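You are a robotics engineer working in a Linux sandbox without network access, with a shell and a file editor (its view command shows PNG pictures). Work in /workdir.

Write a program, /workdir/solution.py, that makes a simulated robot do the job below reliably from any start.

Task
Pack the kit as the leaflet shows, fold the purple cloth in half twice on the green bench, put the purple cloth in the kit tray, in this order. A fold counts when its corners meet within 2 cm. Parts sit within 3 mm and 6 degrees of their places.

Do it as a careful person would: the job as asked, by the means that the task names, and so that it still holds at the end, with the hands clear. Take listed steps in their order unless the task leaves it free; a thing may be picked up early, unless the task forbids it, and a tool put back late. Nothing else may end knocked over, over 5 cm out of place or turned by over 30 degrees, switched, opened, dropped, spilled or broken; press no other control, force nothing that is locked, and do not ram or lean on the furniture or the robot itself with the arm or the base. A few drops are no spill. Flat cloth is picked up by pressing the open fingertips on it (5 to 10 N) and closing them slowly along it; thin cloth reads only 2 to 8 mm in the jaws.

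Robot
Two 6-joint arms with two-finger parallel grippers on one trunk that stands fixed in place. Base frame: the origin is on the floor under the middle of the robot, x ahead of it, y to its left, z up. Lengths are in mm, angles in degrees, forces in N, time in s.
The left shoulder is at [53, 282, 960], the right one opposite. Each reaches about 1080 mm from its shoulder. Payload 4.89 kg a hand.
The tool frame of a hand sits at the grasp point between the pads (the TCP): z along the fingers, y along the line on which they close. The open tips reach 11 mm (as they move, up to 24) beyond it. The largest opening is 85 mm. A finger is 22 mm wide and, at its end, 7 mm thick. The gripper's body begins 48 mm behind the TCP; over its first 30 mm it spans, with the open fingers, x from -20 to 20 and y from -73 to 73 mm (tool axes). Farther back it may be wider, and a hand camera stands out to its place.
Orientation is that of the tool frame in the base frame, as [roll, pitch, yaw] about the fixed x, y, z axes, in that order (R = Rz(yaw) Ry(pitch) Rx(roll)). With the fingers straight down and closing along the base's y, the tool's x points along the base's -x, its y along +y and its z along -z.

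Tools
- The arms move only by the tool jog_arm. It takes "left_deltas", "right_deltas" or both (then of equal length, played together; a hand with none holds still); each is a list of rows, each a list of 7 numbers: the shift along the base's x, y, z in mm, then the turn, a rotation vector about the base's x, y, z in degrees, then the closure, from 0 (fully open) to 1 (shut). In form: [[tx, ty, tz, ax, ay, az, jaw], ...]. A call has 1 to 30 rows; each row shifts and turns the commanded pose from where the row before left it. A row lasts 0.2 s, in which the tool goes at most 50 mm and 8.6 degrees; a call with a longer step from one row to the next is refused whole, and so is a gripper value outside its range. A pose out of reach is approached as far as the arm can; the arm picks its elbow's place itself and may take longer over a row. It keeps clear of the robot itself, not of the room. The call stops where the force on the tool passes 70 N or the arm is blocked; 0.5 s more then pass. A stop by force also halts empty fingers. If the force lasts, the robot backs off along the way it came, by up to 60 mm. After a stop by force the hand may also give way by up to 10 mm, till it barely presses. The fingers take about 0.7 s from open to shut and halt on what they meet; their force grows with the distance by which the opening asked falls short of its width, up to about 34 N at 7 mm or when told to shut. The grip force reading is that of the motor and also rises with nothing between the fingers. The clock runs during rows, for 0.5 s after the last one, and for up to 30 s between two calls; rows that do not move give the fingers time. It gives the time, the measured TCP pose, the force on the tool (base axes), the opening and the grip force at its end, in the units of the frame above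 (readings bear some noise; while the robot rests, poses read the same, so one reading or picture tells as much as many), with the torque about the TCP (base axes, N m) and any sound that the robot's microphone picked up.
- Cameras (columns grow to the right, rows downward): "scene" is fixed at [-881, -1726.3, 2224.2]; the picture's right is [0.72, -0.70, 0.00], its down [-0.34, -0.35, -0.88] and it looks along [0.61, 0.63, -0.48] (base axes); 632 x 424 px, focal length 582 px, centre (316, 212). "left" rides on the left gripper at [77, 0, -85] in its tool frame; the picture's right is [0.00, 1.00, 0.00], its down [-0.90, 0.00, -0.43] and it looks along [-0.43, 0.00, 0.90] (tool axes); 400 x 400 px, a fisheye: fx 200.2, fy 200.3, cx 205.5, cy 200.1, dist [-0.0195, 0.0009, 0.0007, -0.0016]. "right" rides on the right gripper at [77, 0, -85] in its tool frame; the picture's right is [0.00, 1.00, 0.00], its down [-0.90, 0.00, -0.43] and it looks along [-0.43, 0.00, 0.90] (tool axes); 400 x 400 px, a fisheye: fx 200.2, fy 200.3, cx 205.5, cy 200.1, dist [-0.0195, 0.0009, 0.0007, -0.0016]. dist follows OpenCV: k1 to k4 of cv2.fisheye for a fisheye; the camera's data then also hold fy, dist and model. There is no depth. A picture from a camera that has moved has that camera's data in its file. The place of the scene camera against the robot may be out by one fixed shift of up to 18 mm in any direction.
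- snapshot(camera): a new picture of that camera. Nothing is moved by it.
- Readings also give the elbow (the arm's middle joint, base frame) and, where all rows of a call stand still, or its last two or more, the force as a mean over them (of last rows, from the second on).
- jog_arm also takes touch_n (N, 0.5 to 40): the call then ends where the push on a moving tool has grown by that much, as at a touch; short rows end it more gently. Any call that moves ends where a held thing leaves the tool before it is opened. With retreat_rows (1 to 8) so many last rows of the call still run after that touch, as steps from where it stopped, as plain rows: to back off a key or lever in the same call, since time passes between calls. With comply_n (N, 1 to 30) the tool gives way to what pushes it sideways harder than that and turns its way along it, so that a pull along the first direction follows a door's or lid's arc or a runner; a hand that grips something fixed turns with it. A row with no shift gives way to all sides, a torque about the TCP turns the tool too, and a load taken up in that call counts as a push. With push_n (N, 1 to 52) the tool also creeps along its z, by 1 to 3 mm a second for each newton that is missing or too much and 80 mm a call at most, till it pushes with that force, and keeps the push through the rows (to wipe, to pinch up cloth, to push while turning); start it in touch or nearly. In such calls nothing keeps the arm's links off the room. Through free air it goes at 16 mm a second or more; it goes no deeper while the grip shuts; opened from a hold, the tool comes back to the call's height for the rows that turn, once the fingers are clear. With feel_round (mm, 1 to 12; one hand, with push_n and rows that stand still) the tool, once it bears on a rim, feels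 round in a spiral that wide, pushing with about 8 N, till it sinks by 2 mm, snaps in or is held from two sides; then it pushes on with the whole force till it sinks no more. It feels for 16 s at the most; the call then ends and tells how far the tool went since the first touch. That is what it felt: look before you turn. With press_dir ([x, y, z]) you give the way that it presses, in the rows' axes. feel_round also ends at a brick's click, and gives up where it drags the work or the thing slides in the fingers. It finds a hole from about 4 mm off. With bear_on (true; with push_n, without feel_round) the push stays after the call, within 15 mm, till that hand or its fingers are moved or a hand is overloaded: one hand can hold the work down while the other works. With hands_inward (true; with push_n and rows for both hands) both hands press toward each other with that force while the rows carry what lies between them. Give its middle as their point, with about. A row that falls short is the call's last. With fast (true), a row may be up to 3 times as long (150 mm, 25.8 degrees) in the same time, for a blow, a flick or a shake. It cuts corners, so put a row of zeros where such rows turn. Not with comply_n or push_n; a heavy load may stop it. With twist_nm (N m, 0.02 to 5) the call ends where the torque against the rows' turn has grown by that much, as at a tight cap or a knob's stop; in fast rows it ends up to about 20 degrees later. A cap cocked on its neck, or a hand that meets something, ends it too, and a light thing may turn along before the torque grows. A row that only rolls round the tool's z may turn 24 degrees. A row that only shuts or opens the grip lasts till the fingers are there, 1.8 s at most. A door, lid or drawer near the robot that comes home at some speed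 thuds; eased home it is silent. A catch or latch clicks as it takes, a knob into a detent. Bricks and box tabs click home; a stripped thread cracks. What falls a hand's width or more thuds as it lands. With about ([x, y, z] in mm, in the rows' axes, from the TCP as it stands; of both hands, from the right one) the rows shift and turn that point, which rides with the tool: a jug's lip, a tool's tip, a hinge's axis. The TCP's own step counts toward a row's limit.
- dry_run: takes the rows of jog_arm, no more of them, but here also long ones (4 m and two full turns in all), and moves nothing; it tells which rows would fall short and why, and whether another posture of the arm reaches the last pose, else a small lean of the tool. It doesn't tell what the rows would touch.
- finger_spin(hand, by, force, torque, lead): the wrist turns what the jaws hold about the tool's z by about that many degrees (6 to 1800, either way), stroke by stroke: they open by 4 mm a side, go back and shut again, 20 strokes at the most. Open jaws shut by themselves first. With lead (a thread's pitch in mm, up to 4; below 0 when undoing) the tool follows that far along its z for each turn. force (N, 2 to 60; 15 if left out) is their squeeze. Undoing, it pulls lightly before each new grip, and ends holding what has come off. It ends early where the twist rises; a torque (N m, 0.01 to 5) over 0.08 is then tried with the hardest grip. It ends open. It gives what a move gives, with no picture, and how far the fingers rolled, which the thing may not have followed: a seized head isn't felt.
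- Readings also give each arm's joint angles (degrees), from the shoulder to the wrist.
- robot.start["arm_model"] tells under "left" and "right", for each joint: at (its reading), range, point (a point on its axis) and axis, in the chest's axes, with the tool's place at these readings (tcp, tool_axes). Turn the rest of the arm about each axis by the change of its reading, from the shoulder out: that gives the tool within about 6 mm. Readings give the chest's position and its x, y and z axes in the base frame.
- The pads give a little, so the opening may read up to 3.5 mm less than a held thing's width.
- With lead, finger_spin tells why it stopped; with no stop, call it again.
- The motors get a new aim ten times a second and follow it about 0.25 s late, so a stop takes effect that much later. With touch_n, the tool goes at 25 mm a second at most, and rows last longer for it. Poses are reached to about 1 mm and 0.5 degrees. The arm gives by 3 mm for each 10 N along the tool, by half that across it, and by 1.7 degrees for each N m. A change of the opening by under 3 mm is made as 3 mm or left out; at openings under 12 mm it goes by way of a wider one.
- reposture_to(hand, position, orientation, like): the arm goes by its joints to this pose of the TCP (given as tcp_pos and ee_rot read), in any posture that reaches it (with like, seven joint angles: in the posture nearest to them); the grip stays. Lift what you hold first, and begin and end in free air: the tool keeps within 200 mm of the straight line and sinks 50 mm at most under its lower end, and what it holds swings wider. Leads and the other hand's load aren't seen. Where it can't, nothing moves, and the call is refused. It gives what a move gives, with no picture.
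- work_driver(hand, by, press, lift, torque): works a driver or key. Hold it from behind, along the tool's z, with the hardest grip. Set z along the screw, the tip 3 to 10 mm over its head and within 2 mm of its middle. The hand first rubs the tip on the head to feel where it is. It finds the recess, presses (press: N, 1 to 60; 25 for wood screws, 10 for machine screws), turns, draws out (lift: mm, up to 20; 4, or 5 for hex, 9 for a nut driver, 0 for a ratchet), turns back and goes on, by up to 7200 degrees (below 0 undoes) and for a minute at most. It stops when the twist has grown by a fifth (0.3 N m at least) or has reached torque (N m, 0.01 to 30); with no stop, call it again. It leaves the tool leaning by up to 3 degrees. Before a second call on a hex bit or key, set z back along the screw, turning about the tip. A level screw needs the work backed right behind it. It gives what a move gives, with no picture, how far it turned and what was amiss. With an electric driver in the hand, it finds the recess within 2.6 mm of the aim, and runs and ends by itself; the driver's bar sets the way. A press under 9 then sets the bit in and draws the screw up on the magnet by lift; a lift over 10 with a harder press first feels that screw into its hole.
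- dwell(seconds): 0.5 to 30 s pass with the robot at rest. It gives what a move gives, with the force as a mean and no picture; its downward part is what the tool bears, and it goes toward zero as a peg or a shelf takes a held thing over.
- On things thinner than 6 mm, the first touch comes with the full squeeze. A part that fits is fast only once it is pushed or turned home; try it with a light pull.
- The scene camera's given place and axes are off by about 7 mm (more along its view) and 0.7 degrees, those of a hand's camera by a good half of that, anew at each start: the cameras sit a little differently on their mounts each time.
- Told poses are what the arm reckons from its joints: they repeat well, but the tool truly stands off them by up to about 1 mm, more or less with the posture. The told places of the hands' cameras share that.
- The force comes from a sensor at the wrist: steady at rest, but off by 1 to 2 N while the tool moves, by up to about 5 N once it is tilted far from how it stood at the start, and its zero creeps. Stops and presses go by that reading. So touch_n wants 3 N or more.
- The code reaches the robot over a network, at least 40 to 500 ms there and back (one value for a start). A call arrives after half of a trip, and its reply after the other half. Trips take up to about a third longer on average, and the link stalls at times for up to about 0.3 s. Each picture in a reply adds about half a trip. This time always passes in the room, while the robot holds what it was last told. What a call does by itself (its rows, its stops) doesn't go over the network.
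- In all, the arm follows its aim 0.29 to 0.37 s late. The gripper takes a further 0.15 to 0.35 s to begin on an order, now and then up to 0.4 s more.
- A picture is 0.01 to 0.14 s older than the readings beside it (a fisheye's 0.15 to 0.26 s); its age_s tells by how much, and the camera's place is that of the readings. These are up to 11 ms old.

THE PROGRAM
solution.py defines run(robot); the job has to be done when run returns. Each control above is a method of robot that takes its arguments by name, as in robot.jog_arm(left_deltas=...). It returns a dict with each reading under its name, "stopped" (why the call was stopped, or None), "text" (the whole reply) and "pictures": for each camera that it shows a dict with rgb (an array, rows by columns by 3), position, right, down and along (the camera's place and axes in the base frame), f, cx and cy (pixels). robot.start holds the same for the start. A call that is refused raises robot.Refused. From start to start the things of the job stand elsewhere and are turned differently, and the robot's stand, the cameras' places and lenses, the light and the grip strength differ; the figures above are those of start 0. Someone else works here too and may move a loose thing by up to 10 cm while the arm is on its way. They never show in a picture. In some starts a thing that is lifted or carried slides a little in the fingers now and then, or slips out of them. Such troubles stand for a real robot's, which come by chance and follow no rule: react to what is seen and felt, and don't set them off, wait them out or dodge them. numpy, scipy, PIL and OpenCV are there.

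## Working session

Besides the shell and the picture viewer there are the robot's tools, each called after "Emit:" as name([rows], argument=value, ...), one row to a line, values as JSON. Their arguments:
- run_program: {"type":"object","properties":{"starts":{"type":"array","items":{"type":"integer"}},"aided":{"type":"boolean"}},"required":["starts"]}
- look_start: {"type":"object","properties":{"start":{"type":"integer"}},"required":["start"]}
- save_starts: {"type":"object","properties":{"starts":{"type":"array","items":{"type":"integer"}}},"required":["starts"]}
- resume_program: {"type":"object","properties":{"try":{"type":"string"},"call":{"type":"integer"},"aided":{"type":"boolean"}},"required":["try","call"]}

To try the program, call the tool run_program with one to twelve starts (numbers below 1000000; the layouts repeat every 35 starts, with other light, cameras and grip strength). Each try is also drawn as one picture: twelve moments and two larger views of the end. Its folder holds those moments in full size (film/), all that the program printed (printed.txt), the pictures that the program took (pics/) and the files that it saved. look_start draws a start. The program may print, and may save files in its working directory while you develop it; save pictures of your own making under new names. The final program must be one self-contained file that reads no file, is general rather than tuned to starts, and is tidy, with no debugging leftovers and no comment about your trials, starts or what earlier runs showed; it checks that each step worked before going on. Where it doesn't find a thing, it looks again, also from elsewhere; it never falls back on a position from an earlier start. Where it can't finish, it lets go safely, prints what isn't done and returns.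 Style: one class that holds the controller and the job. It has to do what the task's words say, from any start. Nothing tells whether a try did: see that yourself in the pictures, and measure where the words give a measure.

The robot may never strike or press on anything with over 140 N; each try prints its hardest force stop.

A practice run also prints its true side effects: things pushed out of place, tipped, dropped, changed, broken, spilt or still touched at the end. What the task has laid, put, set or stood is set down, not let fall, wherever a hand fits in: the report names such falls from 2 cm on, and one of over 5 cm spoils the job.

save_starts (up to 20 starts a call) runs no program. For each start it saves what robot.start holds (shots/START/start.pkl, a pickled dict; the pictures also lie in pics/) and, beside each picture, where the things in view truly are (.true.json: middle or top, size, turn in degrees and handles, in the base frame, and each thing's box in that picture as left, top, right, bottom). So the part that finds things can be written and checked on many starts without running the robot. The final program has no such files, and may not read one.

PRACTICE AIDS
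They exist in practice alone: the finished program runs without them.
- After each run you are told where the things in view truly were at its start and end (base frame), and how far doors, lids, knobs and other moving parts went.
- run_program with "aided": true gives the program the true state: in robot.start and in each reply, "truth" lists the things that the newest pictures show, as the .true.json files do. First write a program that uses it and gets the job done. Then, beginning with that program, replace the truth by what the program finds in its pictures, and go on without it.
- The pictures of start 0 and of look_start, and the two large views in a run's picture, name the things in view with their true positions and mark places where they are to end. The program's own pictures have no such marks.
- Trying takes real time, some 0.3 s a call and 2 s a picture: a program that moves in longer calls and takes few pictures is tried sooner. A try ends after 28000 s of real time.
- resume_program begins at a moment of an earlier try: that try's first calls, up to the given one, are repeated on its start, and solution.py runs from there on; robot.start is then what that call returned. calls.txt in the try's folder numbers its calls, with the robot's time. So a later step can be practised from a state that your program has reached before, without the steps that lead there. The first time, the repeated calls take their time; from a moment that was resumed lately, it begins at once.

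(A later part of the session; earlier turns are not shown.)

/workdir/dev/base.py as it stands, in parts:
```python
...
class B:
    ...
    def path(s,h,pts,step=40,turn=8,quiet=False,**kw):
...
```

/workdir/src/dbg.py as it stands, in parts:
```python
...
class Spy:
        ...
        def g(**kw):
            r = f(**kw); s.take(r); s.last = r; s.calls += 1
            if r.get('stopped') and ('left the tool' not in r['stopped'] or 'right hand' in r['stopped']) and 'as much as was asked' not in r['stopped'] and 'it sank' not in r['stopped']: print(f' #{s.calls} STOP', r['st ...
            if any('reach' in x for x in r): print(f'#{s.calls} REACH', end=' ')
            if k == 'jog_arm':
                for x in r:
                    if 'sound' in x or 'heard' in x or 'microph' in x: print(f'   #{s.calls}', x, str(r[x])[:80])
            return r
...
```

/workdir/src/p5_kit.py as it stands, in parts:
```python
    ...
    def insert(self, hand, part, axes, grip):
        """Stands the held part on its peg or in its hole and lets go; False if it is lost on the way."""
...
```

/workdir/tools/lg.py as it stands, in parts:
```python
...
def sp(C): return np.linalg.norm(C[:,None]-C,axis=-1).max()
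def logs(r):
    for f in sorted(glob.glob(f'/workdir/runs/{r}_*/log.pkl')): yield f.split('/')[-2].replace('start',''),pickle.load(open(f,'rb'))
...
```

Emit:
run_program(starts=[8,19,31,55,1,79,80,81,82,83,84,85], aided=true)

```text
start 8: the program ran to its end; ended at 301 s after 151 calls; force stops 0; side effects: none; picture: runs/069_start8/film.png
truly, at the start (base frame, mm): kit tray middle [781.0, 61.0, 769.0], turned -91.0 degrees; short black spool middle [764.0, -240.0, 766.0], turned 116.0 degrees; short red spool middle [798.0, -104.0, 766.0], turned 16.0 degrees; short teal spool middle [669.0, -225.0, 766.0], turned 117.0 degrees; short purple spool middle [672.0, -334.0, 766.0], turned 88.0 degrees; short white spool middle [890.0, -168.0, 766.0], turned -74.0 degrees; yellow bead tube middle [719.0, -325.0, 768.0], turned 85.0 degrees; pink bead tube middle [872.0, -106.0, 768.0], turned -141.0 degrees; blue bead tube middle [799.0, -158.0, 768.0], turned -10.0 degrees; orange bead tube middle [688.0, -98.0, 768.0], turned -77.0 degrees; green bead tube middle [789.0, -343.0, 768.0], turned 167.0 degrees; purple cloth middle [849.0, 367.0, 741.0], its own corners [[759.0, 540.0, 741.0], [679.0, 293.0, 741.0], [928.0, 205.0, 741.0], [1009.0, 452.0, 741.0]], 100% lying open; green bench top [875.0, 260.0, 740.0], turned -90.0 degrees; kit tray top [722.0, 62.0, 745.0], turned -91.0 degrees
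truly, at the end (base frame, mm): kit tray middle [781.0, 61.0, 769.0], turned -91.0 degrees; short black spool middle [764.0, -240.0, 766.0], turned 116.0 degrees; short red spool middle [798.0, -104.0, 766.0], turned 16.0 degrees; short teal spool middle [669.0, -225.0, 766.0], turned 117.0 degrees; short purple spool middle [672.0, -334.0, 766.0], turned 88.0 degrees; short white spool middle [890.0, -168.0, 766.0], turned -74.0 degrees; yellow bead tube middle [719.0, -325.0, 768.0], turned 85.0 degrees; pink bead tube middle [872.0, -106.0, 768.0], turned -141.0 degrees; blue bead tube middle [799.0, -158.0, 768.0], turned -10.0 degrees; orange bead tube middle [688.0, -98.0, 768.0], turned -77.0 degrees; green bead tube middle [789.0, -343.0, 768.0], turned 167.0 degrees; purple cloth middle [725.0, 71.0, 749.0], its own corners [[662.0, 132.0, 746.0], [668.0, 124.0, 747.0], [663.0, 125.0, 748.0], [661.0, 121.0, 748.0]], 27% lying open; green bench top [875.0, 260.0, 740.0], turned -90.0 degrees; kit tray top [722.0, 62.0, 745.0], turned -91.0 degrees; class kit leaflet middle [1044.0, -106.0, 873.0], turned -89.0 degrees
f2 9 f3 11

start 19: the program ran to its end; ended at 306 s after 157 calls; force stops 0; side effects: none; picture: runs/069_start19/film.png
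truly, at the start (base frame, mm): kit tray middle [794.0, 153.0, 769.0], turned -89.0 degrees; short black spool middle [906.0, -82.0, 766.0], turned -172.0 degrees; short red spool middle [666.0, -83.0, 766.0], turned 117.0 degrees; short teal spool middle [812.0, -11.0, 766.0], turned -9.0 degrees; short purple spool middle [735.0, -158.0, 766.0], turned 8.0 degrees; short white spool middle [835.0, -136.0, 766.0], turned 156.0 degrees; yellow bead tube middle [717.0, -101.0, 768.0], turned 90.0 degrees; pink bead tube middle [649.0, -212.0, 768.0], turned -147.0 degrees; blue bead tube middle [745.0, -23.0, 768.0], turned -159.0 degrees; orange bead tube middle [877.0, -223.0, 768.0], turned 124.0 degrees; green bead tube middle [896.0, -8.0, 768.0], turned -170.0 degrees; purple cloth middle [820.0, 468.0, 741.0], its own corners [[729.0, 640.0, 741.0], [651.0, 392.0, 741.0], [900.0, 307.0, 741.0], [979.0, 555.0, 741.0]], 100% lying open; green bench top [875.0, 360.0, 740.0], turned -90.0 degrees; kit tray top [735.0, 152.0, 745.0], turned -89.0 degrees
truly, at the end (base frame, mm): kit tray middle [794.0, 153.0, 769.0], turned -89.0 degrees; short black spool middle [906.0, -82.0, 766.0], turned -172.0 degrees; short red spool middle [666.0, -83.0, 766.0], turned 117.0 degrees; short teal spool middle [812.0, -11.0, 766.0], turned -9.0 degrees; short purple spool middle [735.0, -158.0, 766.0], turned 8.0 degrees; short white spool middle [835.0, -136.0, 766.0], turned 156.0 degrees; yellow bead tube middle [717.0, -101.0, 768.0], turned 90.0 degrees; pink bead tube middle [649.0, -212.0, 768.0], turned -147.0 degrees; blue bead tube middle [745.0, -23.0, 768.0], turned -159.0 degrees; orange bead tube middle [877.0, -223.0, 768.0], turned 124.0 degrees; green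 bead tube middle [896.0, -8.0, 768.0], turned -170.0 degrees; purple cloth middle [732.0, 163.0, 750.0], its own corners [[669.0, 220.0, 746.0], [673.0, 212.0, 747.0], [670.0, 206.0, 748.0], [670.0, 212.0, 749.0]], 26% lying open; green bench top [875.0, 360.0, 740.0], turned -90.0 degrees; kit tray top [735.0, 152.0, 745.0], turned -89.0 degrees; class kit leaflet middle [1053.0, 0.0, 873.0], turned -90.0 degrees
f2 8 f3 14

start 31: the program ran to its end; ended at 235 s after 135 calls; force stops 0; side effects: none; picture: runs/069_start31/film.png
truly, at the start (base frame, mm): kit tray middle [815.0, 64.0, 769.0], turned 85.0 degrees; short black spool middle [781.0, -122.0, 766.0], turned 81.0 degrees; short red spool middle [871.0, -189.0, 766.0], turned -40.0 degrees; short teal spool middle [752.0, -213.0, 766.0], turned 163.0 degrees; short purple spool middle [761.0, -299.0, 766.0], turned -76.0 degrees; short white spool middle [894.0, -336.0, 766.0], turned 95.0 degrees; yellow bead tube middle [958.0, -102.0, 768.0], turned 110.0 degrees; pink bead tube middle [828.0, -313.0, 768.0], turned 161.0 degrees; blue bead tube middle [953.0, -168.0, 768.0], turned -77.0 degrees; orange bead tube middle [863.0, -132.0, 768.0], turned -77.0 degrees; green bead tube middle [726.0, -102.0, 768.0], turned -80.0 degrees; purple cloth middle [816.0, 399.0, 741.0], its own corners [[676.0, 536.0, 741.0], [677.0, 276.0, 741.0], [941.0, 271.0, 741.0], [941.0, 530.0, 741.0]], 100% lying open; green bench top [925.0, 260.0, 740.0], turned -90.0 degrees; kit tray top [874.0, 59.0, 745.0], turned 85.0 degrees
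truly, at the end (base frame, mm): kit tray middle [815.0, 64.0, 769.0], turned 85.0 degrees; short black spool middle [781.0, -122.0, 766.0], turned 81.0 degrees; short red spool middle [871.0, -189.0, 766.0], turned -40.0 degrees; short teal spool middle [752.0, -213.0, 766.0], turned 163.0 degrees; short purple spool middle [761.0, -299.0, 766.0], turned -76.0 degrees; short white spool middle [894.0, -336.0, 766.0], turned 95.0 degrees; yellow bead tube middle [958.0, -102.0, 768.0], turned 110.0 degrees; pink bead tube middle [828.0, -313.0, 768.0], turned 161.0 degrees; blue bead tube middle [953.0, -168.0, 768.0], turned -77.0 degrees; orange bead tube middle [863.0, -132.0, 768.0], turned -77.0 degrees; green bead tube middle [726.0, -102.0, 768.0], turned -80.0 degrees; purple cloth middle [782.0, 355.0, 741.0], its own corners [[654.0, 213.0, 741.0], [899.0, 218.0, 741.0], [907.0, 481.0, 741.0], [650.0, 477.0, 741.0]], 100% lying open; green bench top [925.0, 260.0, 740.0], turned -90.0 degrees; kit tray top [874.0, 59.0, 745.0], turned 85.0 degrees
 #63 ridge [256, 265, 248, 263]  #101 ridge [257, 264, 245, 263]                           ~~~~~~~~~~~~~~^^^^^^
  File "solution.py", line 1586, in fold_once
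    c = KitPacker.fold_once(s, near); s.rec('f1', seen=c)
  File "solution.py", line 1221, in fold_once
    raise Failure("the cloth cannot be pinched up")
<run_path>.Failure: the cloth cannot be pinched up

start 55: the program ran to its end; ended at 173 s after 81 calls; force stops 0; side effects: none; picture: runs/069_start55/film.png
truly, at the start (base frame, mm): kit tray middle [825.0, 70.0, 769.0], turned -91.0 degrees; short black spool middle [710.0, -315.0, 766.0], turned 35.0 degrees; short red spool middle [814.0, -112.0, 766.0], turned -44.0 degrees; short teal spool middle [678.0, -157.0, 766.0], turned -165.0 degrees; short purple spool middle [779.0, -211.0, 766.0], turned -49.0 degrees; short white spool middle [872.0, -230.0, 766.0], turned -119.0 degrees; yellow bead tube middle [887.0, -120.0, 768.0], turned -57.0 degrees; pink bead tube middle [744.0, -129.0, 768.0], turned -166.0 degrees; blue bead tube middle [943.0, -235.0, 768.0], turned 140.0 degrees; orange bead tube middle [767.0, -354.0, 768.0], turned 151.0 degrees; green bead tube middle [953.0, -111.0, 768.0], turned 50.0 degrees; purple cloth middle [847.0, 385.0, 741.0], its own corners [[736.0, 545.0, 741.0], [689.0, 289.0, 741.0], [947.0, 236.0, 741.0], [995.0, 491.0, 741.0]], 100% lying open; green bench top [925.0, 260.0, 740.0], turned -90.0 degrees; kit tray top [766.0, 71.0, 745.0], turned -91.0 degrees
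truly, at the end (base frame, mm): kit tray middle [825.0, 70.0, 769.0], turned -91.0 degrees; short black spool middle [710.0, -315.0, 766.0], turned 35.0 degrees; short red spool middle [814.0, -112.0, 766.0], turned -44.0 degrees; short teal spool middle [678.0, -157.0, 766.0], turned -165.0 degrees; short purple spool middle [779.0, -211.0, 766.0], turned -49.0 degrees; short white spool middle [872.0, -230.0, 766.0], turned -119.0 degrees; yellow bead tube middle [887.0, -120.0, 768.0], turned -57.0 degrees; pink bead tube middle [744.0, -129.0, 768.0], turned -166.0 degrees; blue bead tube middle [943.0, -235.0, 768.0], turned 140.0 degrees; orange bead tube middle [767.0, -354.0, 768.0], turned 151.0 degrees; green bead tube middle [953.0, -111.0, 768.0], turned 50.0 degrees; purple cloth middle [774.0, 350.0, 741.0], its own corners [[642.0, 210.0, 741.0], [895.0, 213.0, 741.0], [900.0, 475.0, 741.0], [644.0, 475.0, 741.0]], 100% lying open; green bench top [925.0, 260.0, 740.0], turned -90.0 degrees; kit tray top [766.0, 71.0, 745.0], turned -91.0 degrees
                          ~~~~~~~~~~~~~~^^^^^^
  File "solution.py", line 1586, in fold_once
    c = KitPacker.fold_once(s, near); s.rec('f1', seen=c)
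  File "solution.py", line 1221, in fold_once
    raise Failure("the cloth cannot be pinched up")
<run_path>.Failure: the cloth cannot be pinched up

start 1: the program ran to its end; ended at 269 s after 147 calls; force stops 0; side effects: none; picture: runs/069_start1/film.png
truly, at the start (base frame, mm): kit tray middle [843.0, 102.0, 769.0], turned -89.0 degrees; short black spool middle [767.0, -217.0, 766.0], turned 97.0 degrees; short red spool middle [715.0, -76.0, 766.0], turned 35.0 degrees; short teal spool middle [851.0, -225.0, 766.0], turned 170.0 degrees; short purple spool middle [852.0, -59.0, 766.0], turned -93.0 degrees; short white spool middle [896.0, -139.0, 766.0], turned 13.0 degrees; yellow bead tube middle [943.0, -86.0, 768.0], turned 76.0 degrees; pink bead tube middle [680.0, -253.0, 768.0], turned -59.0 degrees; blue bead tube middle [693.0, -130.0, 768.0], turned -16.0 degrees; orange bead tube middle [941.0, -188.0, 768.0], turned -2.0 degrees; green bead tube middle [706.0, -196.0, 768.0], turned -98.0 degrees; purple cloth middle [845.0, 407.0, 741.0], its own corners [[691.0, 527.0, 741.0], [721.0, 269.0, 742.0], [984.0, 294.0, 741.0], [955.0, 551.0, 741.0]], 100% lying open; green bench top [925.0, 310.0, 740.0], turned -90.0 degrees; kit tray top [784.0, 101.0, 745.0], turned -89.0 degrees
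truly, at the end (base frame, mm): kit tray middle [843.0, 102.0, 769.0], turned -89.0 degrees; short black spool middle [767.0, -217.0, 766.0], turned 97.0 degrees; short red spool middle [715.0, -76.0, 766.0], turned 35.0 degrees; short teal spool middle [851.0, -225.0, 766.0], turned 170.0 degrees; short purple spool middle [852.0, -59.0, 766.0], turned -93.0 degrees; short white spool middle [896.0, -139.0, 766.0], turned 13.0 degrees; yellow bead tube middle [943.0, -86.0, 768.0], turned 76.0 degrees; pink bead tube middle [680.0, -253.0, 768.0], turned -59.0 degrees; blue bead tube middle [693.0, -130.0, 768.0], turned -16.0 degrees; orange bead tube middle [941.0, -188.0, 768.0], turned -2.0 degrees; green bead tube middle [706.0, -196.0, 768.0], turned -98.0 degrees; purple cloth middle [783.0, 119.0, 750.0], its own corners [[714.0, 166.0, 746.0], [720.0, 158.0, 749.0], [718.0, 154.0, 751.0], [713.0, 161.0, 752.0]], 26% lying open; green bench top [925.0, 310.0, 740.0], turned -90.0 degrees; kit tray top [784.0, 101.0, 745.0], turned -89.0 degrees; class kit leaflet middle [1103.0, -50.0, 873.0], turned -90.0 degrees
f2 8 f3 14

start 79: the program ran to its end; ended at 347 s after 150 calls; force stops 0; side effects: none; picture: runs/069_start79/film.png
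truly, at the start (base frame, mm): kit tray middle [763.0, 101.0, 769.0], turned -89.0 degrees; short black spool middle [728.0, -266.0, 766.0], turned 62.0 degrees; short red spool middle [700.0, -89.0, 766.0], turned -30.0 degrees; short teal spool middle [643.0, -252.0, 766.0], turned -79.0 degrees; short purple spool middle [807.0, -157.0, 766.0], turned -160.0 degrees; short white spool middle [796.0, -54.0, 766.0], turned -155.0 degrees; yellow bead tube middle [884.0, -267.0, 768.0], turned -77.0 degrees; pink bead tube middle [919.0, -95.0, 768.0], turned 93.0 degrees; blue bead tube middle [855.0, -96.0, 768.0], turned -55.0 degrees; orange bead tube middle [739.0, -176.0, 768.0], turned -131.0 degrees; green bead tube middle [890.0, -179.0, 768.0], turned 70.0 degrees; purple cloth middle [825.0, 412.0, 741.0], its own corners [[669.0, 529.0, 741.0], [704.0, 271.0, 741.0], [966.0, 301.0, 741.0], [932.0, 558.0, 741.0]], 100% lying open; green bench top [875.0, 310.0, 740.0], turned -90.0 degrees; kit tray top [704.0, 100.0, 745.0], turned -89.0 degrees
truly, at the end (base frame, mm): kit tray middle [763.0, 101.0, 769.0], turned -89.0 degrees; short black spool middle [728.0, -266.0, 766.0], turned 62.0 degrees; short red spool middle [700.0, -89.0, 766.0], turned -30.0 degrees; short teal spool middle [643.0, -252.0, 766.0], turned -79.0 degrees; short purple spool middle [807.0, -157.0, 766.0], turned -160.0 degrees; short white spool middle [796.0, -54.0, 766.0], turned -155.0 degrees; yellow bead tube middle [884.0, -267.0, 768.0], turned -77.0 degrees; pink bead tube middle [919.0, -95.0, 768.0], turned 93.0 degrees; blue bead tube middle [855.0, -96.0, 768.0], turned -55.0 degrees; orange bead tube middle [739.0, -176.0, 768.0], turned -131.0 degrees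; green bead tube middle [890.0, -179.0, 768.0], turned 70.0 degrees; purple cloth middle [706.0, 110.0, 749.0], its own corners [[642.0, 164.0, 746.0], [646.0, 156.0, 747.0], [647.0, 148.0, 748.0], [640.0, 154.0, 748.0]], 26% lying open; green bench top [875.0, 310.0, 740.0], turned -90.0 degrees; kit tray top [704.0, 100.0, 745.0], turned -89.0 degrees; class kit leaflet middle [1053.0, -50.0, 873.0], turned -90.0 degrees
f2 6 f3 17

start 80: the program ran to its end; ended at 314 s after 147 calls; force stops 0; side effects: none; picture: runs/069_start80/film.png
truly, at the start (base frame, mm): kit tray middle [791.0, 38.0, 769.0], turned -93.0 degrees; short black spool middle [895.0, -338.0, 766.0], turned 108.0 degrees; short red spool middle [867.0, -175.0, 766.0], turned 143.0 degrees; short teal spool middle [695.0, -344.0, 766.0], turned 77.0 degrees; short purple spool middle [648.0, -268.0, 766.0], turned 132.0 degrees; short white spool middle [841.0, -240.0, 766.0], turned 33.0 degrees; yellow bead tube middle [751.0, -342.0, 768.0], turned 59.0 degrees; pink bead tube middle [799.0, -136.0, 768.0], turned 101.0 degrees; blue bead tube middle [728.0, -138.0, 768.0], turned -158.0 degrees; orange bead tube middle [622.0, -151.0, 768.0], turned 170.0 degrees; green bead tube middle [780.0, -206.0, 768.0], turned 111.0 degrees; purple cloth middle [824.0, 363.0, 741.0], its own corners [[697.0, 511.0, 741.0], [677.0, 252.0, 741.0], [939.0, 225.0, 741.0], [960.0, 484.0, 741.0]], 100% lying open; green bench top [875.0, 260.0, 740.0], turned -90.0 degrees; kit tray top [732.0, 41.0, 745.0], turned -93.0 degrees
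truly, at the end (base frame, mm): kit tray middle [791.0, 38.0, 769.0], turned -93.0 degrees; short black spool middle [895.0, -338.0, 766.0], turned 108.0 degrees; short red spool middle [867.0, -175.0, 766.0], turned 143.0 degrees; short teal spool middle [695.0, -344.0, 766.0], turned 77.0 degrees; short purple spool middle [648.0, -268.0, 766.0], turned 132.0 degrees; short white spool middle [841.0, -240.0, 766.0], turned 33.0 degrees; yellow bead tube middle [751.0, -342.0, 768.0], turned 59.0 degrees; pink bead tube middle [799.0, -136.0, 768.0], turned 101.0 degrees; blue bead tube middle [728.0, -138.0, 768.0], turned -158.0 degrees; orange bead tube middle [622.0, -151.0, 768.0], turned 170.0 degrees; green bead tube middle [780.0, -206.0, 768.0], turned 111.0 degrees; purple cloth middle [734.0, 49.0, 750.0], its own corners [[672.0, 111.0, 746.0], [677.0, 103.0, 747.0], [676.0, 109.0, 748.0], [671.0, 101.0, 748.0]], 26% lying open; green bench top [875.0, 260.0, 740.0], turned -90.0 degrees; kit tray top [732.0, 41.0, 745.0], turned -93.0 degrees; class kit leaflet middle [1053.0, -100.0, 873.0], turned -90.0 degrees
f2 9 f3 10

start 81: the program ran to its end; ended at 307 s after 150 calls; force stops 0; side effects: none; picture: runs/069_start81/film.png
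truly, at the start (base frame, mm): kit tray middle [838.0, 61.0, 769.0], turned -87.0 degrees; short black spool middle [778.0, -203.0, 766.0], turned -164.0 degrees; short red spool middle [791.0, -266.0, 766.0], turned -4.0 degrees; short teal spool middle [949.0, -198.0, 766.0], turned 108.0 degrees; short purple spool middle [712.0, -352.0, 766.0], turned 175.0 degrees; short white spool middle [720.0, -154.0, 766.0], turned -90.0 degrees; yellow bead tube middle [911.0, -271.0, 768.0], turned 3.0 degrees; pink bead tube middle [839.0, -313.0, 768.0], turned 7.0 degrees; blue bead tube middle [793.0, -130.0, 768.0], turned -155.0 degrees; orange bead tube middle [654.0, -172.0, 768.0], turned -102.0 degrees; green bead tube middle [918.0, -139.0, 768.0], turned -140.0 degrees; purple cloth middle [866.0, 339.0, 741.0], its own corners [[721.0, 471.0, 741.0], [732.0, 211.0, 741.0], [996.0, 217.0, 741.0], [986.0, 475.0, 741.0]], 100% lying open; green bench top [925.0, 260.0, 740.0], turned -90.0 degrees; kit tray top [779.0, 58.0, 745.0], turned -87.0 degrees
truly, at the end (base frame, mm): kit tray middle [838.0, 61.0, 769.0], turned -87.0 degrees; short black spool middle [778.0, -203.0, 766.0], turned -164.0 degrees; short red spool middle [791.0, -266.0, 766.0], turned -4.0 degrees; short teal spool middle [949.0, -198.0, 766.0], turned 108.0 degrees; short purple spool middle [712.0, -352.0, 766.0], turned 175.0 degrees; short white spool middle [720.0, -154.0, 766.0], turned -90.0 degrees; yellow bead tube middle [911.0, -271.0, 768.0], turned 3.0 degrees; pink bead tube middle [839.0, -313.0, 768.0], turned 7.0 degrees; blue bead tube middle [793.0, -130.0, 768.0], turned -155.0 degrees; orange bead tube middle [654.0, -172.0, 768.0], turned -102.0 degrees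; green bead tube middle [918.0, -139.0, 768.0], turned -140.0 degrees; purple cloth middle [781.0, 67.0, 750.0], its own corners [[718.0, 115.0, 746.0], [723.0, 108.0, 747.0], [717.0, 104.0, 748.0], [712.0, 107.0, 748.0]], 27% lying open; green bench top [925.0, 260.0, 740.0], turned -90.0 degrees; kit tray top [779.0, 58.0, 745.0], turned -87.0 degrees; class kit leaflet middle [1103.0, -100.0, 873.0], turned -90.0 degrees
f2 9 f3 11

start 82: the program ran to its end; ended at 326 s after 149 calls; force stops 0; side effects: none; picture: runs/069_start82/film.png
truly, at the start (base frame, mm): kit tray middle [835.0, 112.0, 769.0], turned -92.0 degrees; short black spool middle [750.0, -233.0, 766.0], turned 18.0 degrees; short red spool middle [928.0, -169.0, 766.0], turned -122.0 degrees; short teal spool middle [708.0, -45.0, 766.0], turned 86.0 degrees; short purple spool middle [872.0, -255.0, 766.0], turned -27.0 degrees; short white spool middle [798.0, -87.0, 766.0], turned -110.0 degrees; yellow bead tube middle [697.0, -111.0, 768.0], turned -39.0 degrees; pink bead tube middle [820.0, -145.0, 768.0], turned -135.0 degrees; blue bead tube middle [691.0, -239.0, 768.0], turned 149.0 degrees; orange bead tube middle [956.0, -106.0, 768.0], turned -80.0 degrees; green bead tube middle [748.0, -137.0, 768.0], turned 0.0 degrees; purple cloth middle [848.0, 364.0, 741.0], its own corners [[701.0, 492.0, 741.0], [717.0, 233.0, 741.0], [981.0, 244.0, 741.0], [965.0, 502.0, 741.0]], 100% lying open; green bench top [925.0, 310.0, 740.0], turned -90.0 degrees; kit tray top [776.0, 114.0, 745.0], turned -92.0 degrees
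truly, at the end (base frame, mm): kit tray middle [835.0, 112.0, 769.0], turned -92.0 degrees; short black spool middle [750.0, -233.0, 766.0], turned 18.0 degrees; short red spool middle [928.0, -169.0, 766.0], turned -122.0 degrees; short teal spool middle [708.0, -45.0, 766.0], turned 86.0 degrees; short purple spool middle [872.0, -255.0, 766.0], turned -27.0 degrees; short white spool middle [798.0, -87.0, 766.0], turned -110.0 degrees; yellow bead tube middle [697.0, -111.0, 768.0], turned -39.0 degrees; pink bead tube middle [820.0, -145.0, 768.0], turned -135.0 degrees; blue bead tube middle [691.0, -239.0, 768.0], turned 149.0 degrees; orange bead tube middle [956.0, -106.0, 768.0], turned -80.0 degrees; green bead tube middle [748.0, -137.0, 768.0], turned 0.0 degrees; purple cloth middle [778.0, 133.0, 749.0], its own corners [[716.0, 191.0, 746.0], [719.0, 183.0, 747.0], [720.0, 179.0, 748.0], [716.0, 185.0, 748.0]], 26% lying open; green bench top [925.0, 310.0, 740.0], turned -90.0 degrees; kit tray top [776.0, 114.0, 745.0], turned -92.0 degrees; class kit leaflet middle [1103.0, -38.0, 873.0], turned -90.0 degrees
f2 12 f3 13

start 83: the program ran to its end; ended at 299 s after 152 calls; force stops 0; side effects: none; picture: runs/069_start83/film.png
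truly, at the start (base frame, mm): kit tray middle [783.0, 112.0, 769.0], turned -88.0 degrees; short black spool middle [900.0, -197.0, 766.0], turned -44.0 degrees; short red spool middle [671.0, -99.0, 766.0], turned -89.0 degrees; short teal spool middle [915.0, -287.0, 766.0], turned -9.0 degrees; short purple spool middle [756.0, -126.0, 766.0], turned 64.0 degrees; short white spool middle [699.0, -291.0, 766.0], turned -132.0 degrees; yellow bead tube middle [863.0, -48.0, 768.0], turned 137.0 degrees; pink bead tube middle [755.0, -59.0, 768.0], turned -87.0 degrees; blue bead tube middle [822.0, -291.0, 768.0], turned 13.0 degrees; orange bead tube middle [756.0, -227.0, 768.0], turned -50.0 degrees; green bead tube middle [839.0, -138.0, 768.0], turned -128.0 degrees; purple cloth middle [789.0, 409.0, 741.0], its own corners [[698.0, 582.0, 741.0], [619.0, 334.0, 741.0], [869.0, 249.0, 741.0], [948.0, 495.0, 741.0]], 100% lying open; green bench top [875.0, 310.0, 740.0], turned -90.0 degrees; kit tray top [724.0, 111.0, 745.0], turned -88.0 degrees; class kit leaflet middle [1053.0, -50.0, 873.0], turned -90.0 degrees
truly, at the end (base frame, mm): kit tray middle [783.0, 112.0, 769.0], turned -88.0 degrees; short black spool middle [900.0, -197.0, 766.0], turned -44.0 degrees; short red spool middle [671.0, -99.0, 766.0], turned -89.0 degrees; short teal spool middle [915.0, -287.0, 766.0], turned -9.0 degrees; short purple spool middle [756.0, -126.0, 766.0], turned 64.0 degrees; short white spool middle [699.0, -291.0, 766.0], turned -132.0 degrees; yellow bead tube middle [863.0, -48.0, 768.0], turned 137.0 degrees; pink bead tube middle [755.0, -59.0, 768.0], turned -87.0 degrees; blue bead tube middle [822.0, -291.0, 768.0], turned 13.0 degrees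; orange bead tube middle [756.0, -227.0, 768.0], turned -50.0 degrees; green bead tube middle [839.0, -138.0, 768.0], turned -128.0 degrees; purple cloth middle [726.0, 131.0, 750.0], its own corners [[657.0, 181.0, 748.0], [661.0, 173.0, 748.0], [660.0, 164.0, 749.0], [656.0, 173.0, 750.0]], 27% lying open; green bench top [875.0, 310.0, 740.0], turned -90.0 degrees; kit tray top [724.0, 111.0, 745.0], turned -88.0 degrees; class kit leaflet middle [1053.0, -50.0, 873.0], turned -90.0 degrees
f2 12 f3 17

start 84: the program ran to its end; ended at 317 s after 151 calls; force stops 0; side effects: none; picture: runs/069_start84/film.png
truly, at the start (base frame, mm): kit tray middle [772.0, 44.0, 769.0], turned -100.0 degrees; short black spool middle [847.0, -203.0, 766.0], turned 176.0 degrees; short red spool middle [694.0, -265.0, 766.0], turned 50.0 degrees; short teal spool middle [904.0, -302.0, 766.0], turned -45.0 degrees; short purple spool middle [842.0, -143.0, 766.0], turned -133.0 degrees; short white spool middle [654.0, -327.0, 766.0], turned 8.0 degrees; yellow bead tube middle [749.0, -264.0, 768.0], turned 109.0 degrees; pink bead tube middle [798.0, -281.0, 768.0], turned -26.0 degrees; blue bead tube middle [760.0, -161.0, 768.0], turned -152.0 degrees; orange bead tube middle [675.0, -194.0, 768.0], turned 180.0 degrees; green bead tube middle [748.0, -218.0, 768.0], turned -75.0 degrees; purple cloth middle [783.0, 332.0, 741.0], its own corners [[637.0, 463.0, 741.0], [650.0, 203.0, 741.0], [914.0, 210.0, 741.0], [902.0, 470.0, 741.0]], 100% lying open; green bench top [875.0, 260.0, 740.0], turned -90.0 degrees; kit tray top [714.0, 54.0, 745.0], turned -100.0 degrees
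truly, at the end (base frame, mm): kit tray middle [772.0, 44.0, 769.0], turned -100.0 degrees; short black spool middle [847.0, -203.0, 766.0], turned 176.0 degrees; short red spool middle [694.0, -265.0, 766.0], turned 50.0 degrees; short teal spool middle [904.0, -302.0, 766.0], turned -45.0 degrees; short purple spool middle [842.0, -143.0, 766.0], turned -133.0 degrees; short white spool middle [654.0, -327.0, 766.0], turned 8.0 degrees; yellow bead tube middle [749.0, -264.0, 768.0], turned 109.0 degrees; pink bead tube middle [798.0, -281.0, 768.0], turned -26.0 degrees; blue bead tube middle [760.0, -161.0, 768.0], turned -152.0 degrees; orange bead tube middle [675.0, -194.0, 768.0], turned 180.0 degrees; green bead tube middle [748.0, -218.0, 768.0], turned -75.0 degrees; purple cloth middle [716.0, 55.0, 749.0], its own corners [[665.0, 118.0, 746.0], [669.0, 112.0, 747.0], [669.0, 119.0, 750.0], [661.0, 117.0, 749.0]], 26% lying open; green bench top [875.0, 260.0, 740.0], turned -90.0 degrees; kit tray top [714.0, 54.0, 745.0], turned -100.0 degrees; class kit leaflet middle [1053.0, -100.0, 873.0], turned -90.0 degrees
f2 11 f3 10

start 85: the program ran to its end; ended at 287 s after 153 calls; force stops 0; side effects: none; picture: runs/069_start85/film.png
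truly, at the start (base frame, mm): kit tray middle [786.0, 93.0, 769.0], turned -96.0 degrees; short black spool middle [821.0, -85.0, 766.0], turned -88.0 degrees; short red spool middle [838.0, -143.0, 766.0], turned -128.0 degrees; short teal spool middle [864.0, -218.0, 766.0], turned -126.0 degrees; short purple spool middle [752.0, -92.0, 766.0], turned 22.0 degrees; short white spool middle [763.0, -200.0, 766.0], turned -75.0 degrees; yellow bead tube middle [888.0, -75.0, 768.0], turned -151.0 degrees; pink bead tube middle [704.0, -178.0, 768.0], turned 28.0 degrees; blue bead tube middle [669.0, -292.0, 768.0], turned 60.0 degrees; orange bead tube middle [683.0, -82.0, 768.0], turned 161.0 degrees; green bead tube middle [795.0, -254.0, 768.0], turned 145.0 degrees; purple cloth middle [808.0, 392.0, 741.0], its own corners [[674.0, 534.0, 741.0], [666.0, 274.0, 741.0], [929.0, 259.0, 741.0], [938.0, 517.0, 741.0]], 100% lying open; green bench top [875.0, 310.0, 740.0], turned -90.0 degrees; kit tray top [727.0, 99.0, 745.0], turned -96.0 degrees
truly, at the end (base frame, mm): kit tray middle [786.0, 93.0, 769.0], turned -96.0 degrees; short black spool middle [821.0, -85.0, 766.0], turned -88.0 degrees; short red spool middle [838.0, -143.0, 766.0], turned -128.0 degrees; short teal spool middle [864.0, -218.0, 766.0], turned -126.0 degrees; short purple spool middle [752.0, -92.0, 766.0], turned 22.0 degrees; short white spool middle [763.0, -200.0, 766.0], turned -75.0 degrees; yellow bead tube middle [888.0, -75.0, 768.0], turned -151.0 degrees; pink bead tube middle [704.0, -178.0, 768.0], turned 28.0 degrees; blue bead tube middle [669.0, -292.0, 768.0], turned 60.0 degrees; orange bead tube middle [683.0, -82.0, 768.0], turned 161.0 degrees; green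 bead tube middle [795.0, -254.0, 768.0], turned 145.0 degrees; purple cloth middle [730.0, 105.0, 749.0], its own corners [[669.0, 167.0, 746.0], [672.0, 159.0, 747.0], [673.0, 160.0, 749.0], [671.0, 159.0, 750.0]], 25% lying open; green bench top [875.0, 310.0, 740.0], turned -90.0 degrees; kit tray top [727.0, 99.0, 745.0], turned -96.0 degrees; class kit leaflet middle [1053.0, -50.0, 873.0], turned -90.0 degrees
f2 7 f3 9
```

```bash
cd /workdir; python tools/lg.py fold 069; python tools/lg.py carry 069 | sed 's/| edg.*| f3/| f3/'
```

```text
069_1 {} half -2 -5 f1 1 -3 | 4 -5 | flap err 1 | took -21 19 -16 | up -3 10 30 ferr 1 3 | laid 15 19 21 fmov 0 0 | f2 20 33 -9 | top-bot 1 2 03 6 0 -2 12 6 3 -1 = 8
069_19 {} half -1 -2 f1 1 -3 | 3 -3 | flap err 0 | took -21 20 -14 | up -4 12 29 ferr 2 2 | laid 14 20 21 fmov 1 0 | f2 17 33 -11 | top-bot -1 3 03 6 -2 -2 12 6 2 -1 = 8
069_31 {} half 0 -7 0 -1 -9 -9 no 'f1'
069_55 {} half  no 'f1'
069_79 {} half -1 -3 f1 2 -3 | 3 -4 | flap err -1 | took -22 20 -15 | up -4 11 32 ferr 3 0 | laid 14 21 22 fmov 0 0 | f2 17 34 -10 | top-bot 0 2 03 4 2 0 12 6 1 -1 = 6
069_8 {} half -1 -2 f1 2 -3 | 4 -6 | flap err -0 | took -23 21 -15 | up -4 13 31 ferr 4 3 | laid 14 21 23 fmov 0 1 | f2 15 37 -11 | top-bot -2 6 03 3 1 0 12 8 3 -1 = 9
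069_80 {} half -2 -1 f1 1 -1 | 4 -8 | flap err 2 | took -22 20 -16 | up -3 12 31 ferr 2 1 | laid 16 20 21 fmov 0 0 | f2 19 34 -11 | top-bot 0 2 03 2 2 0 12 9 2 -1 = 9
069_81 {} half 0 -4 f1 1 -2 | 3 -4 | flap err 1 | took -21 19 -18 | up -3 10 32 ferr 4 3 | laid 18 19 21 fmov 0 -0 | f2 18 35 -12 | top-bot 0 5 03 7 0 -2 12 6 2 -1 = 9
069_82 {} half -1 1 f1 1 -4 | 0 -5 | flap err -2 | took -22 21 -13 | up -5 14 30 ferr 2 2 | laid 12 22 22 fmov 0 -0 | f2 14 39 -11 | top-bot -4 6 03 6 0 -1 12 5 0 -1 = 12
069_83 {} half -1 -2 f1 1 -3 | 2 -4 | flap err 2 | took -21 19 -16 | up -4 10 31 ferr 2 3 | laid 15 19 21 fmov 0 0 | f2 15 36 -11 | top-bot -4 6 03 6 1 -2 12 6 0 -1 = 12
069_84 {} half -2 -6 f1 1 -2 | 3 -5 | flap err 1 | took -23 20 -19 | up -3 9 33 ferr 3 2 | laid 19 20 22 fmov -3 2 | f2 20 37 -12 | top-bot 6 2 03 2 2 0 12 6 3 -1 = 11
069_85 {} half -1 -4 f1 0 -2 | 2 -4 | flap err 1 | took -20 19 -15 | up -4 11 29 ferr 2 2 | laid 14 20 20 fmov 0 0 | f2 19 31 -9 | top-bot 1 -1 03 5 -3 -1 12 5 1 -1 = 7
069_1 {} f2 8 D[3 2 -4 -1] T[-2 -2 1 3] z[3 0 1 5] | f3 14 D[3 5 -4 -4] T[1 -4 0 4] z[6 0 3 5] | len 78 top 25 uv -103 -68 49 72
069_19 {} f2 8 D[2 2 -4 -1] T[-1 -3 0 4] z[1 0 1 3] | f3 14 D[0 6 -2 -4] T[1 -5 -1 5] z[3 0 1 2] | len 79 top 26 uv -88 -69 46 62
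069_31 {}
069_55 {}
069_79 {} f2 6 D[3 2 -3 -2] T[0 -2 1 1] z[3 0 1 3] | f3 17 D[2 6 -2 -7] T[3 -6 -2 4] z[2 0 1 2] | len 77 top 26 uv -84 -62 51 70
069_8 {} f2 9 D[3 2 -5 0] T[2 -4 -1 3] z[2 0 1 2] | f3 11 D[-1 5 -4 0] T[5 -4 -2 1] z[2 0 1 2] | len 82 top 21 uv -86 -60 55 73
069_80 {} f2 9 D[2 3 -5 -1] T[1 -3 2 1] z[2 0 1 2] | f3 10 D[-1 5 -4 1] T[6 -2 0 -4] z[2 0 1 2] | len 83 top 23 uv -86 -63 55 73
069_81 {} f2 9 D[4 1 -5 -0] T[-1 -3 0 4] z[0 0 1 2] | f3 11 D[4 3 -5 -2] T[4 -6 -3 4] z[2 0 1 2] | len 76 top 22 uv -90 -65 55 72
069_82 {} f2 12 D[3 1 -2 -1] T[2 -6 -2 6] z[1 0 1 2] | f3 13 D[2 6 -2 -5] T[1 -4 0 3] z[2 0 1 2] | len 79 top 22 uv -100 -64 42 68
069_83 {} f2 12 D[3 1 -3 -1] T[2 -6 -2 6] z[1 0 1 3] | f3 17 D[2 6 -2 -6] T[1 -6 -2 7] z[2 0 0 1] | len 79 top 25 uv -102 -65 46 73
069_84 {} f2 11 D[4 1 -6 1] T[-2 1 3 -2] z[0 0 1 0] | f3 10 D[4 2 -5 0] T[4 0 1 -4] z[3 0 1 4] | len 79 top 21 uv -80 -63 61 73
069_85 {} f2 7 D[1 2 -2 -1] T[-4 -1 2 2] z[3 0 1 4] | f3 9 D[-1 6 -2 -2] T[2 -3 1 -0] z[4 0 1 3] | len 81 top 25 uv -83 -64 61 72
```

```bash
cd /workdir; cat > tmp/u3.py <<'E'
import sys; sys.path.insert(0,'tools')
from lg import *
import itertools
rows=[]
def loc(g):
    C=g['C']; M=C-C.mean(0); D=C[:,:2].mean(0)-g['t']['centre'][:2]; D/=np.linalg.norm(D); T=np.array([-D[1],D[0]])
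    return np.c_[M[:,:2]@D,M[:,:2]@T,M[:,2]]
for r in sys.argv[1:]:
    for n,L in logs(r):
        if 'f2' in L and 'f3' in L and L['f2']['C'] is not None: rows.append((n,loc(L['f2']),loc(L['f3'])))
print(len(rows))
F2=np.array([r[1] for r in rows]); F3=np.array([r[2] for r in rows])
np.set_printoptions(precision=1,suppress=True)
print('f2 mean',F2.mean(0).T,'sd',F2.std(0).T,sep='\n'); print('f3 mean',F3.mean(0).T,'sd',F3.std(0).T,sep='\n')
for dD in (-4,-2,0,2,4):
    o=[]
    for dT in (-8,-6,-4,-2,0,2):
        s=np.array([[dD,dT,0],[0,0,0],[0,0,0],[dD,dT,0]])
        a=np.array([sp(x+s) for x in F3]); b=np.array([sp(x+s) for x in F2])
        o.append(f'{a.mean():.1f}/{np.sort(a)[-3:].mean():.1f} ({b.mean():.0f}/{b.max():.0f})')
    print(dD,*o,sep='  ')
E
for r in 054 055 056 057 058 060 061 062 067 069; do echo -n "$r: "; python tools/lg.py carry $r | sed -E 's/.* f2 ([0-9]+) .*f3 ([0-9]+) .*/\1:\2/' | cut -c1-8 | tr '\n' ' '; echo; done; python tmp/u3.py 060 061 062 067 069
```

```text
054: 054_10 { 12:23 13:43 16:15 12:110 11:28 23:22 11:28 15:28 16:32 10:24 
055: 10:15 
056: 17:18 11:13 12:20 21:20 14:22 16:10 12:17 11:12 17:18 21:27 21:27 15:25 
057: 057_1 {r 057_13 { 057_17 { 057_24 { 057_27 { 057_38 { 057_41 { 057_45 { 057_5 {r 057_56 { 057_66 { 
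058: 11:14 12:13 9:15 28:25 10:20 9:10 12:12 9:13 10:11 10:13 11:15 8:10 
060: 18:23 10:14 10:11 11:13 13:15 10:13 060_47 { 23:31 9:11 11:11 17:15 10:11 
061: 15:18 9:10 10:13 9:10 10:8 9:10 061_55 { 9:13 
062: 
067: 9:12 9:12 8:13 13:12 7:12 13:19 10:12 8:13 9:11 8:11 14:21 7:9 
069: 8:14 8:14 069_31 { 069_55 { 6:17 9:11 9:10 9:11 12:13 12:17 11:10 7:9 
40
f2 mean
[[ 1.9  2.7 -4.8  0.2]
 [-0.2 -1.5  1.9 -0.2]
 [ 0.7 -1.1 -0.1  0.6]]
sd
[[1.7 1.4 1.7 1.5]
 [3.4 2.8 2.5 3.7]
 [0.7 0.5 0.5 0.7]]
f3 mean
[[-0.1  5.1 -4.4 -0.6]
 [ 3.7 -2.9  0.5 -1.3]
 [ 0.9 -1.3 -0.4  0.8]]
sd
[[2.6 1.8 2.  2.9]
 [3.9 3.1 2.5 4.5]
 [0.6 0.9 0.5 0.9]]
-4  15.4/26.3 (13/26)  14.8/25.6 (12/24)  14.5/24.9 (11/23)  14.6/24.8 (11/23)  15.0/25.5 (11/23)  15.9/26.5 (11/23)
-2  14.7/25.3 (13/25)  14.0/24.6 (12/23)  13.6/23.9 (11/23)  13.6/24.1 (11/23)  13.9/24.5 (10/23)  14.7/25.6 (11/23)
0  14.6/25.5 (14/25)  13.8/24.2 (13/23)  13.3/23.8 (12/23)  13.1/24.0 (11/23)  13.3/24.8 (11/23)  13.9/25.8 (11/23)
2  15.0/25.7 (15/25)  14.1/24.9 (14/23)  13.5/24.4 (13/23)  13.2/24.4 (12/23)  13.3/25.3 (11/23)  13.7/26.3 (11/23)
4  15.9/26.1 (16/25)  14.9/25.7 (15/23)  14.2/25.3 (14/23)  13.8/25.4 (13/23)  13.6/26.1 (13/23)  13.9/26.9 (12/23)
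```

```bash
cd /workdir; python tools/lg.py fold 058 060 061 | awk '{ if ($NF+0>=12) print }'; python tools/lg.py carry 058 060 061 | grep -E 'f3 (1[5-9]|[2-9][0-9])'; diff <(sed -n '/def first_fold_legs/,/def let_go/p' runs/060_start*0/solution.py 2>/dev/null | head -400) <(sed -n '/def first_fold_legs/,/def let_go/p' runs/067_start8/solution.py) | head -80
```

```text
058_39 {full=1, L=15, rel=16, wd=[[16, 30], [20, 70]]} half 1 0 f1 1 -6 | 4 -7 | flap err 5 | took -19 18 -12 | up -4 11 26 ferr 1 3 | laid 11 18 19 fmov 0 0 | f2 23 22 -12 | top-bot 4 -9 03 0 2 1 12 7 2 -1 = 12
058_47 {full=1, L=15, rel=16, wd=[(24, 22), (30, 70)]} half -2 1 f1 7 -15 | -1 -15 | flap err 5 | took -24 21 -15 | up -4 14 31 ferr 9 1 | laid 13 22 22 fmov 0 0 | f2 16 30 -10 | top-bot 6 -2 03 -12 25 5 12 18 0 0 = 28
058_54 {full=1, L=15, rel=16, wd=[(24, 22), (30, 70)]} half 2 -1 f1 2 -6 | 4 -9 | flap err 4 | took -21 20 -14 | up -5 13 30 ferr 4 2 | laid 13 21 21 fmov 0 -0 | f2 23 28 -13 | top-bot 8 -4 03 1 2 0 12 8 3 -1 = 12
060_10 {full=0, L=15, rel=16, wd=[(24, 22), (30, 70)]} half -3 -1 f1 3 -5 | 4 -9 | flap err 5 | took -26 22 -22 | up -2 10 39 ferr 4 2 | laid 22 23 23 fmov 2 0 | f2 22 42 -11 | top-bot 2 12 03 1 4 0 12 9 5 -1 = 18
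060_3 {full=0, L=15, rel=16, wd=[(24, 22), (30, 70)]} half -2 1 f1 1 -5 | 4 -5 | flap err 6 | took -20 17 -14 | up -4 10 28 ferr 2 3 | laid 13 18 19 fmov 0 0 | f2 26 22 -12 | top-bot 7 -9 03 1 3 1 12 7 3 -1 = 13
060_5 {full=0, L=15, rel=16, wd=[(24, 22), (30, 70)]} half -3 -2 f1 11 -10 | 3 -12 | flap err 4 | took -22 20 -17 | up -3 11 30 ferr 6 3 | laid 15 20 20 fmov 1 0 | f2 15 36 -12 | top-bot 0 5 03 -13 19 -1 12 13 3 -1 = 23
060_71 {full=0, L=15, rel=16, wd=[(24, 22), (30, 70)]} half -2 -3 f1 0 -5 | 4 -6 | flap err 5 | took -20 19 -13 | up -4 12 27 ferr 3 4 | laid 11 19 20 fmov 0 0 | f2 25 17 -12 | top-bot 8 -14 03 2 2 1 12 8 5 -1 = 17
061_10 {full=0, px=45, py=48} half -3 -2 f1 2 -3 | 6 -10 | flap err 6 | took -27 24 -16 | up -6 15 36 ferr 4 2 | laid 16 25 26 fmov 0 0 | f2 17 43 -11 | top-bot 1 11 03 0 2 1 12 10 4 0 = 15
058_46 {full=1, L=15, rel=16, wd=[(24, 22), (30, 70)]} f2 9 D[0 4 -4 -0] T[-1 0 4 -4] z[3 0 1 2] | edg 13 at 5 -4 -14 | pin 12 at -16 16 4 gap 2.9 | dow 11 | f3 15 D[-5 6 -1 1] T[0 4 4 -8] z[7 0 3 5] | len 78 top 22 uv -72 -70 52 61
058_47 {full=1, L=15, rel=16, wd=[(24, 22), (30, 70)]} f2 28 D[6 5 -8 -3] T[10 -3 9 -16] z[5 0 0 0] | edg 27 at 9 0 -8 | pin 26 at -11 17 4 gap 2.9 | dow 27 | f3 25 D[7 8 -8 -7] T[12 -8 5 -9] z[0 0 1 5] | len 78 top 20 uv -85 -63 63 70
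058_50 {full=1, L=15, rel=16, wd=[(24, 22), (30, 70)]} f2 10 D[0 5 -3 -2] T[3 -2 2 -3] z[5 0 1 3] | edg 15 at 5 -3 -4 | pin 9 at -13 19 5 gap 2.7 | dow 9 | f3 20 D[-5 12 -1 -6] T[7 -5 -1 -0] z[2 0 0 1] | len 80 top 27 uv -74 -65 62 74
058_66 {full=1, L=15, rel=12, wd=[(24, 22), (30, 70)]} f2 11 D[5 1 -7 1] T[1 -4 0 3] z[1 0 1 1] | edg 13 at 8 -5 -4 | pin 14 at -10 14 4 gap 2.9 | dow 15 | f3 15 D[3 4 -6 -2] T[7 -8 -4 5] z[1 0 1 1] | len 77 top 19 uv -58 -74 87 60
060_10 {full=0, L=15, rel=16, wd=[(24, 22), (30, 70)]} f2 18 D[7 0 -10 3] T[5 -5 -2 3] z[2 0 1 2] | edg 22 at 10 -5 -3 est -12 0 | pin 23 at -7 22 4 gap 2.3 | dow 24 | f3 23 D[8 2 -11 1] T[7 -8 -5 6] z[4 0 1 5] | len 77 top 21 uv -93 -68 50 68
060_3 {full=0, L=15, rel=16, wd=[(24, 22), (30, 70)]} f2 13 D[1 4 -3 -2] T[-5 5 7 -7] z[1 0 1 0] | edg 14 at 7 -2 -6 est -9 -4 | pin 15 at -11 28 6 gap 3.2 | dow 16 | f3 15 D[-2 6 -2 -1] T[-2 4 6 -9] z[2 0 1 2] | len 84 top 24 uv -89 -69 55 74
060_5 {full=0, L=15, rel=16, wd=[(24, 22), (30, 70)]} f2 23 D[4 4 -7 -0] T[13 -5 2 -10] z[0 0 1 1] | edg 28 at 15 6 -2 est -17 -13 | pin 29 at -5 35 1 gap 2.3 | dow 22 | f3 31 D[-2 6 -4 -0] T[20 -7 -3 -11] z[3 0 3 4] | len 82 top 24 uv -80 -73 63 68
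060_71 {full=0, L=15, rel=16, wd=[(24, 22), (30, 70)]} f2 17 D[0 6 -3 -3] T[-8 7 8 -8] z[1 0 1 0] | edg 20 at 7 -2 -6 est -7 -3 | pin 20 at -12 24 5 gap 2.7 | dow 22 | f3 15 D[-2 5 -4 1] T[-2 4 6 -8] z[1 0 1 0] | len 82 top 25 uv -92 -70 55 72
061_10 {full=0, px=45, py=48} f2 15 D[5 1 -9 4] T[4 -6 -1 3] z[2 0 0 1] | edg 17 at 9 -2 -6 est -11 -2 | pin 18 at -10 26 5 gap 2.6 | dow 17 | f3 18 D[2 3 -9 5] T[11 -6 -4 -1] z[0 0 1 1] | len 82 top 23 uv -83 -61 54 68
40c40
<         """Draws a ridge out of the open cloth, by one end of the side that it has shortened."""
---
>         """Draws a ridge out of the open cloth, by the far or left end of the side that it has shortened."""
42c42
<         other, end = sorted(corners[[sides.argmin() - 1, sides.argmin()]], key=lambda xy: xy[1] - xy[0])
---
>         other, end = sorted(corners[[sides.argmin() - 1, sides.argmin()]], key=sum)
54c54
<             if sides.min() < CLOTH - 14:
---
>             if sides.min() < CLOTH - 14 - 0.3 * max(0, self.edge - corners[:, 0].min()):       # overhang droops
62c62,63
<                 self.slide(near - 60 * heading(now), now, [middle - 60 * heading(yaw)], yaw, BENCH - 3)
---
>                 way = bearing(middle - near)        # draw it by its leading part, since pushing raises ridges
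>                 self.slide(near + 55 * heading(way), now, [middle + 55 * heading(way + yaw - now)], yaw, BENCH - 3)
120c121
<         Gives the lower left corner of the flap that hangs there and the far left corner on the bench.
---
>         Gives how far left the outermost stripe of the hanging end is, and the far left corner on the bench.
130,135c131,139
<         view = self.look_from("left", (self.edge + 130, y + 30, 955), attitude(0, 0))
<         far = self.see_corner(view, np.array([self.edge + CLOTH - OVERHANG, y + CLOTH / 4]), 45)
<         flap = self.see_flap(y + CLOTH / 4)
<         if far is None or flap is None or abs(far[0] - self.edge - CLOTH + OVERHANG) > 12:
<             raise Failure("the cloth does not hang over the bench's edge as it should")
<         return flap, far
---
>         wanted = np.array([self.edge + CLOTH - OVERHANG, y + CLOTH / 4])
>         for aside in (30, 60, 0):
>             view = self.look_from("left", (self.edge + 130, y + aside, 955), attitude(0, 0))
>             far = self.see_corner(view, wanted, 45)
>             if far is not None and abs(far[0] - wanted[0]) < 12:
>                 return self.see_flap(wanted[1]), far
>             if far is not None:
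>                 self.slide(far - [120, CLOTH / 4], 0, [wanted - [120, CLOTH / 4]], 0)
>         raise Failure("the cloth does not hang over the bench's edge as it should")
168a173,178
>     def draw_out(self, hand):
>         """Opens the fingers a little and draws them out sideways from between the cloth's layers."""
>         self.go(hand, gap=14, rows=3)
>         self.play(*({hand: (self.pose(hand)[0] + [10, SIDE[hand] * out, up], None, None)}
>                     for out, up in ((24, 6), (44, 60))), step=8)
> 
171,172c181,182
<         flap, far = self.hang_over_edge(strip)
<         ys = {"left": flap - 26, "right": flap - 106}
---
>         stripe, far = self.hang_over_edge(strip)
>         ys = {"left": stripe - 22.5, "right": stripe - 102.5}
190,191c200,201
<         self.probe("up", far=far, flap=flap)
<         shift = far[1] - 32 - ys["left"]
---
>         self.probe("up", far=far, flap=stripe)
>         shift = far[1] - 31 - ys["left"]
196c206
<         self.play({**dict.fromkeys(HANDS, (None, None, 14)), "rows": 3})
---
>         self.draw_out("right")
198,199c208,212
<         self.play(*({hand: (self.pose(hand)[0] + [10, SIDE[hand] * out, up], None, None) for hand in HANDS}
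<                     for out, up in ((24, 6), (44, 60))), step=8)
---
>         pin = np.array([far[0] - 45, ys["left"] - 48])      # hold the layers down while the other hand leaves
>         self.press({"right": (pin, self.steepest("right", at(pin, BENCH + 50), 58, 25, -80))}, 14, 5, BENCH + 12)
>         self.probe("pin")
>         self.draw_out("left")
>         self.rise("right", BENCH + 90)
270,271c283,284
<             poses = [self.tips_at(at(xy, TRAY_FLOOR + up), attitude(toward, lean, 90)) for lean in range(15, 50, 3)]
<             return {"left": next((pose for pose in poses if self.in_reach("left", *pose[:2])), poses[-1])}
---
>             point = at(xy, TRAY_FLOOR + up)
>             return {"left": self.tips_at(point, self.steepest("left", point, toward, 15, 90))}
303,400d315
<     def first_fold_legs(self, spots, ahead):
<         """The way of the pinched middle of the cloth: up till both halves hang, then down toward the robot."""
<         across = np.cross(UP, at(ahead, 0))Traceback (most recent call last):
  File "/workdir/tools/lg.py", line 21, in <module>
    C=L['flap']['C']; o+=['| flap err',I(L['flap']['seen']+4-C[3,1])]
                                         ~~~~~~~~~~~~~~~~~^~
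TypeError: unsupported operand type(s) for +: 'NoneType' and 'int'
```

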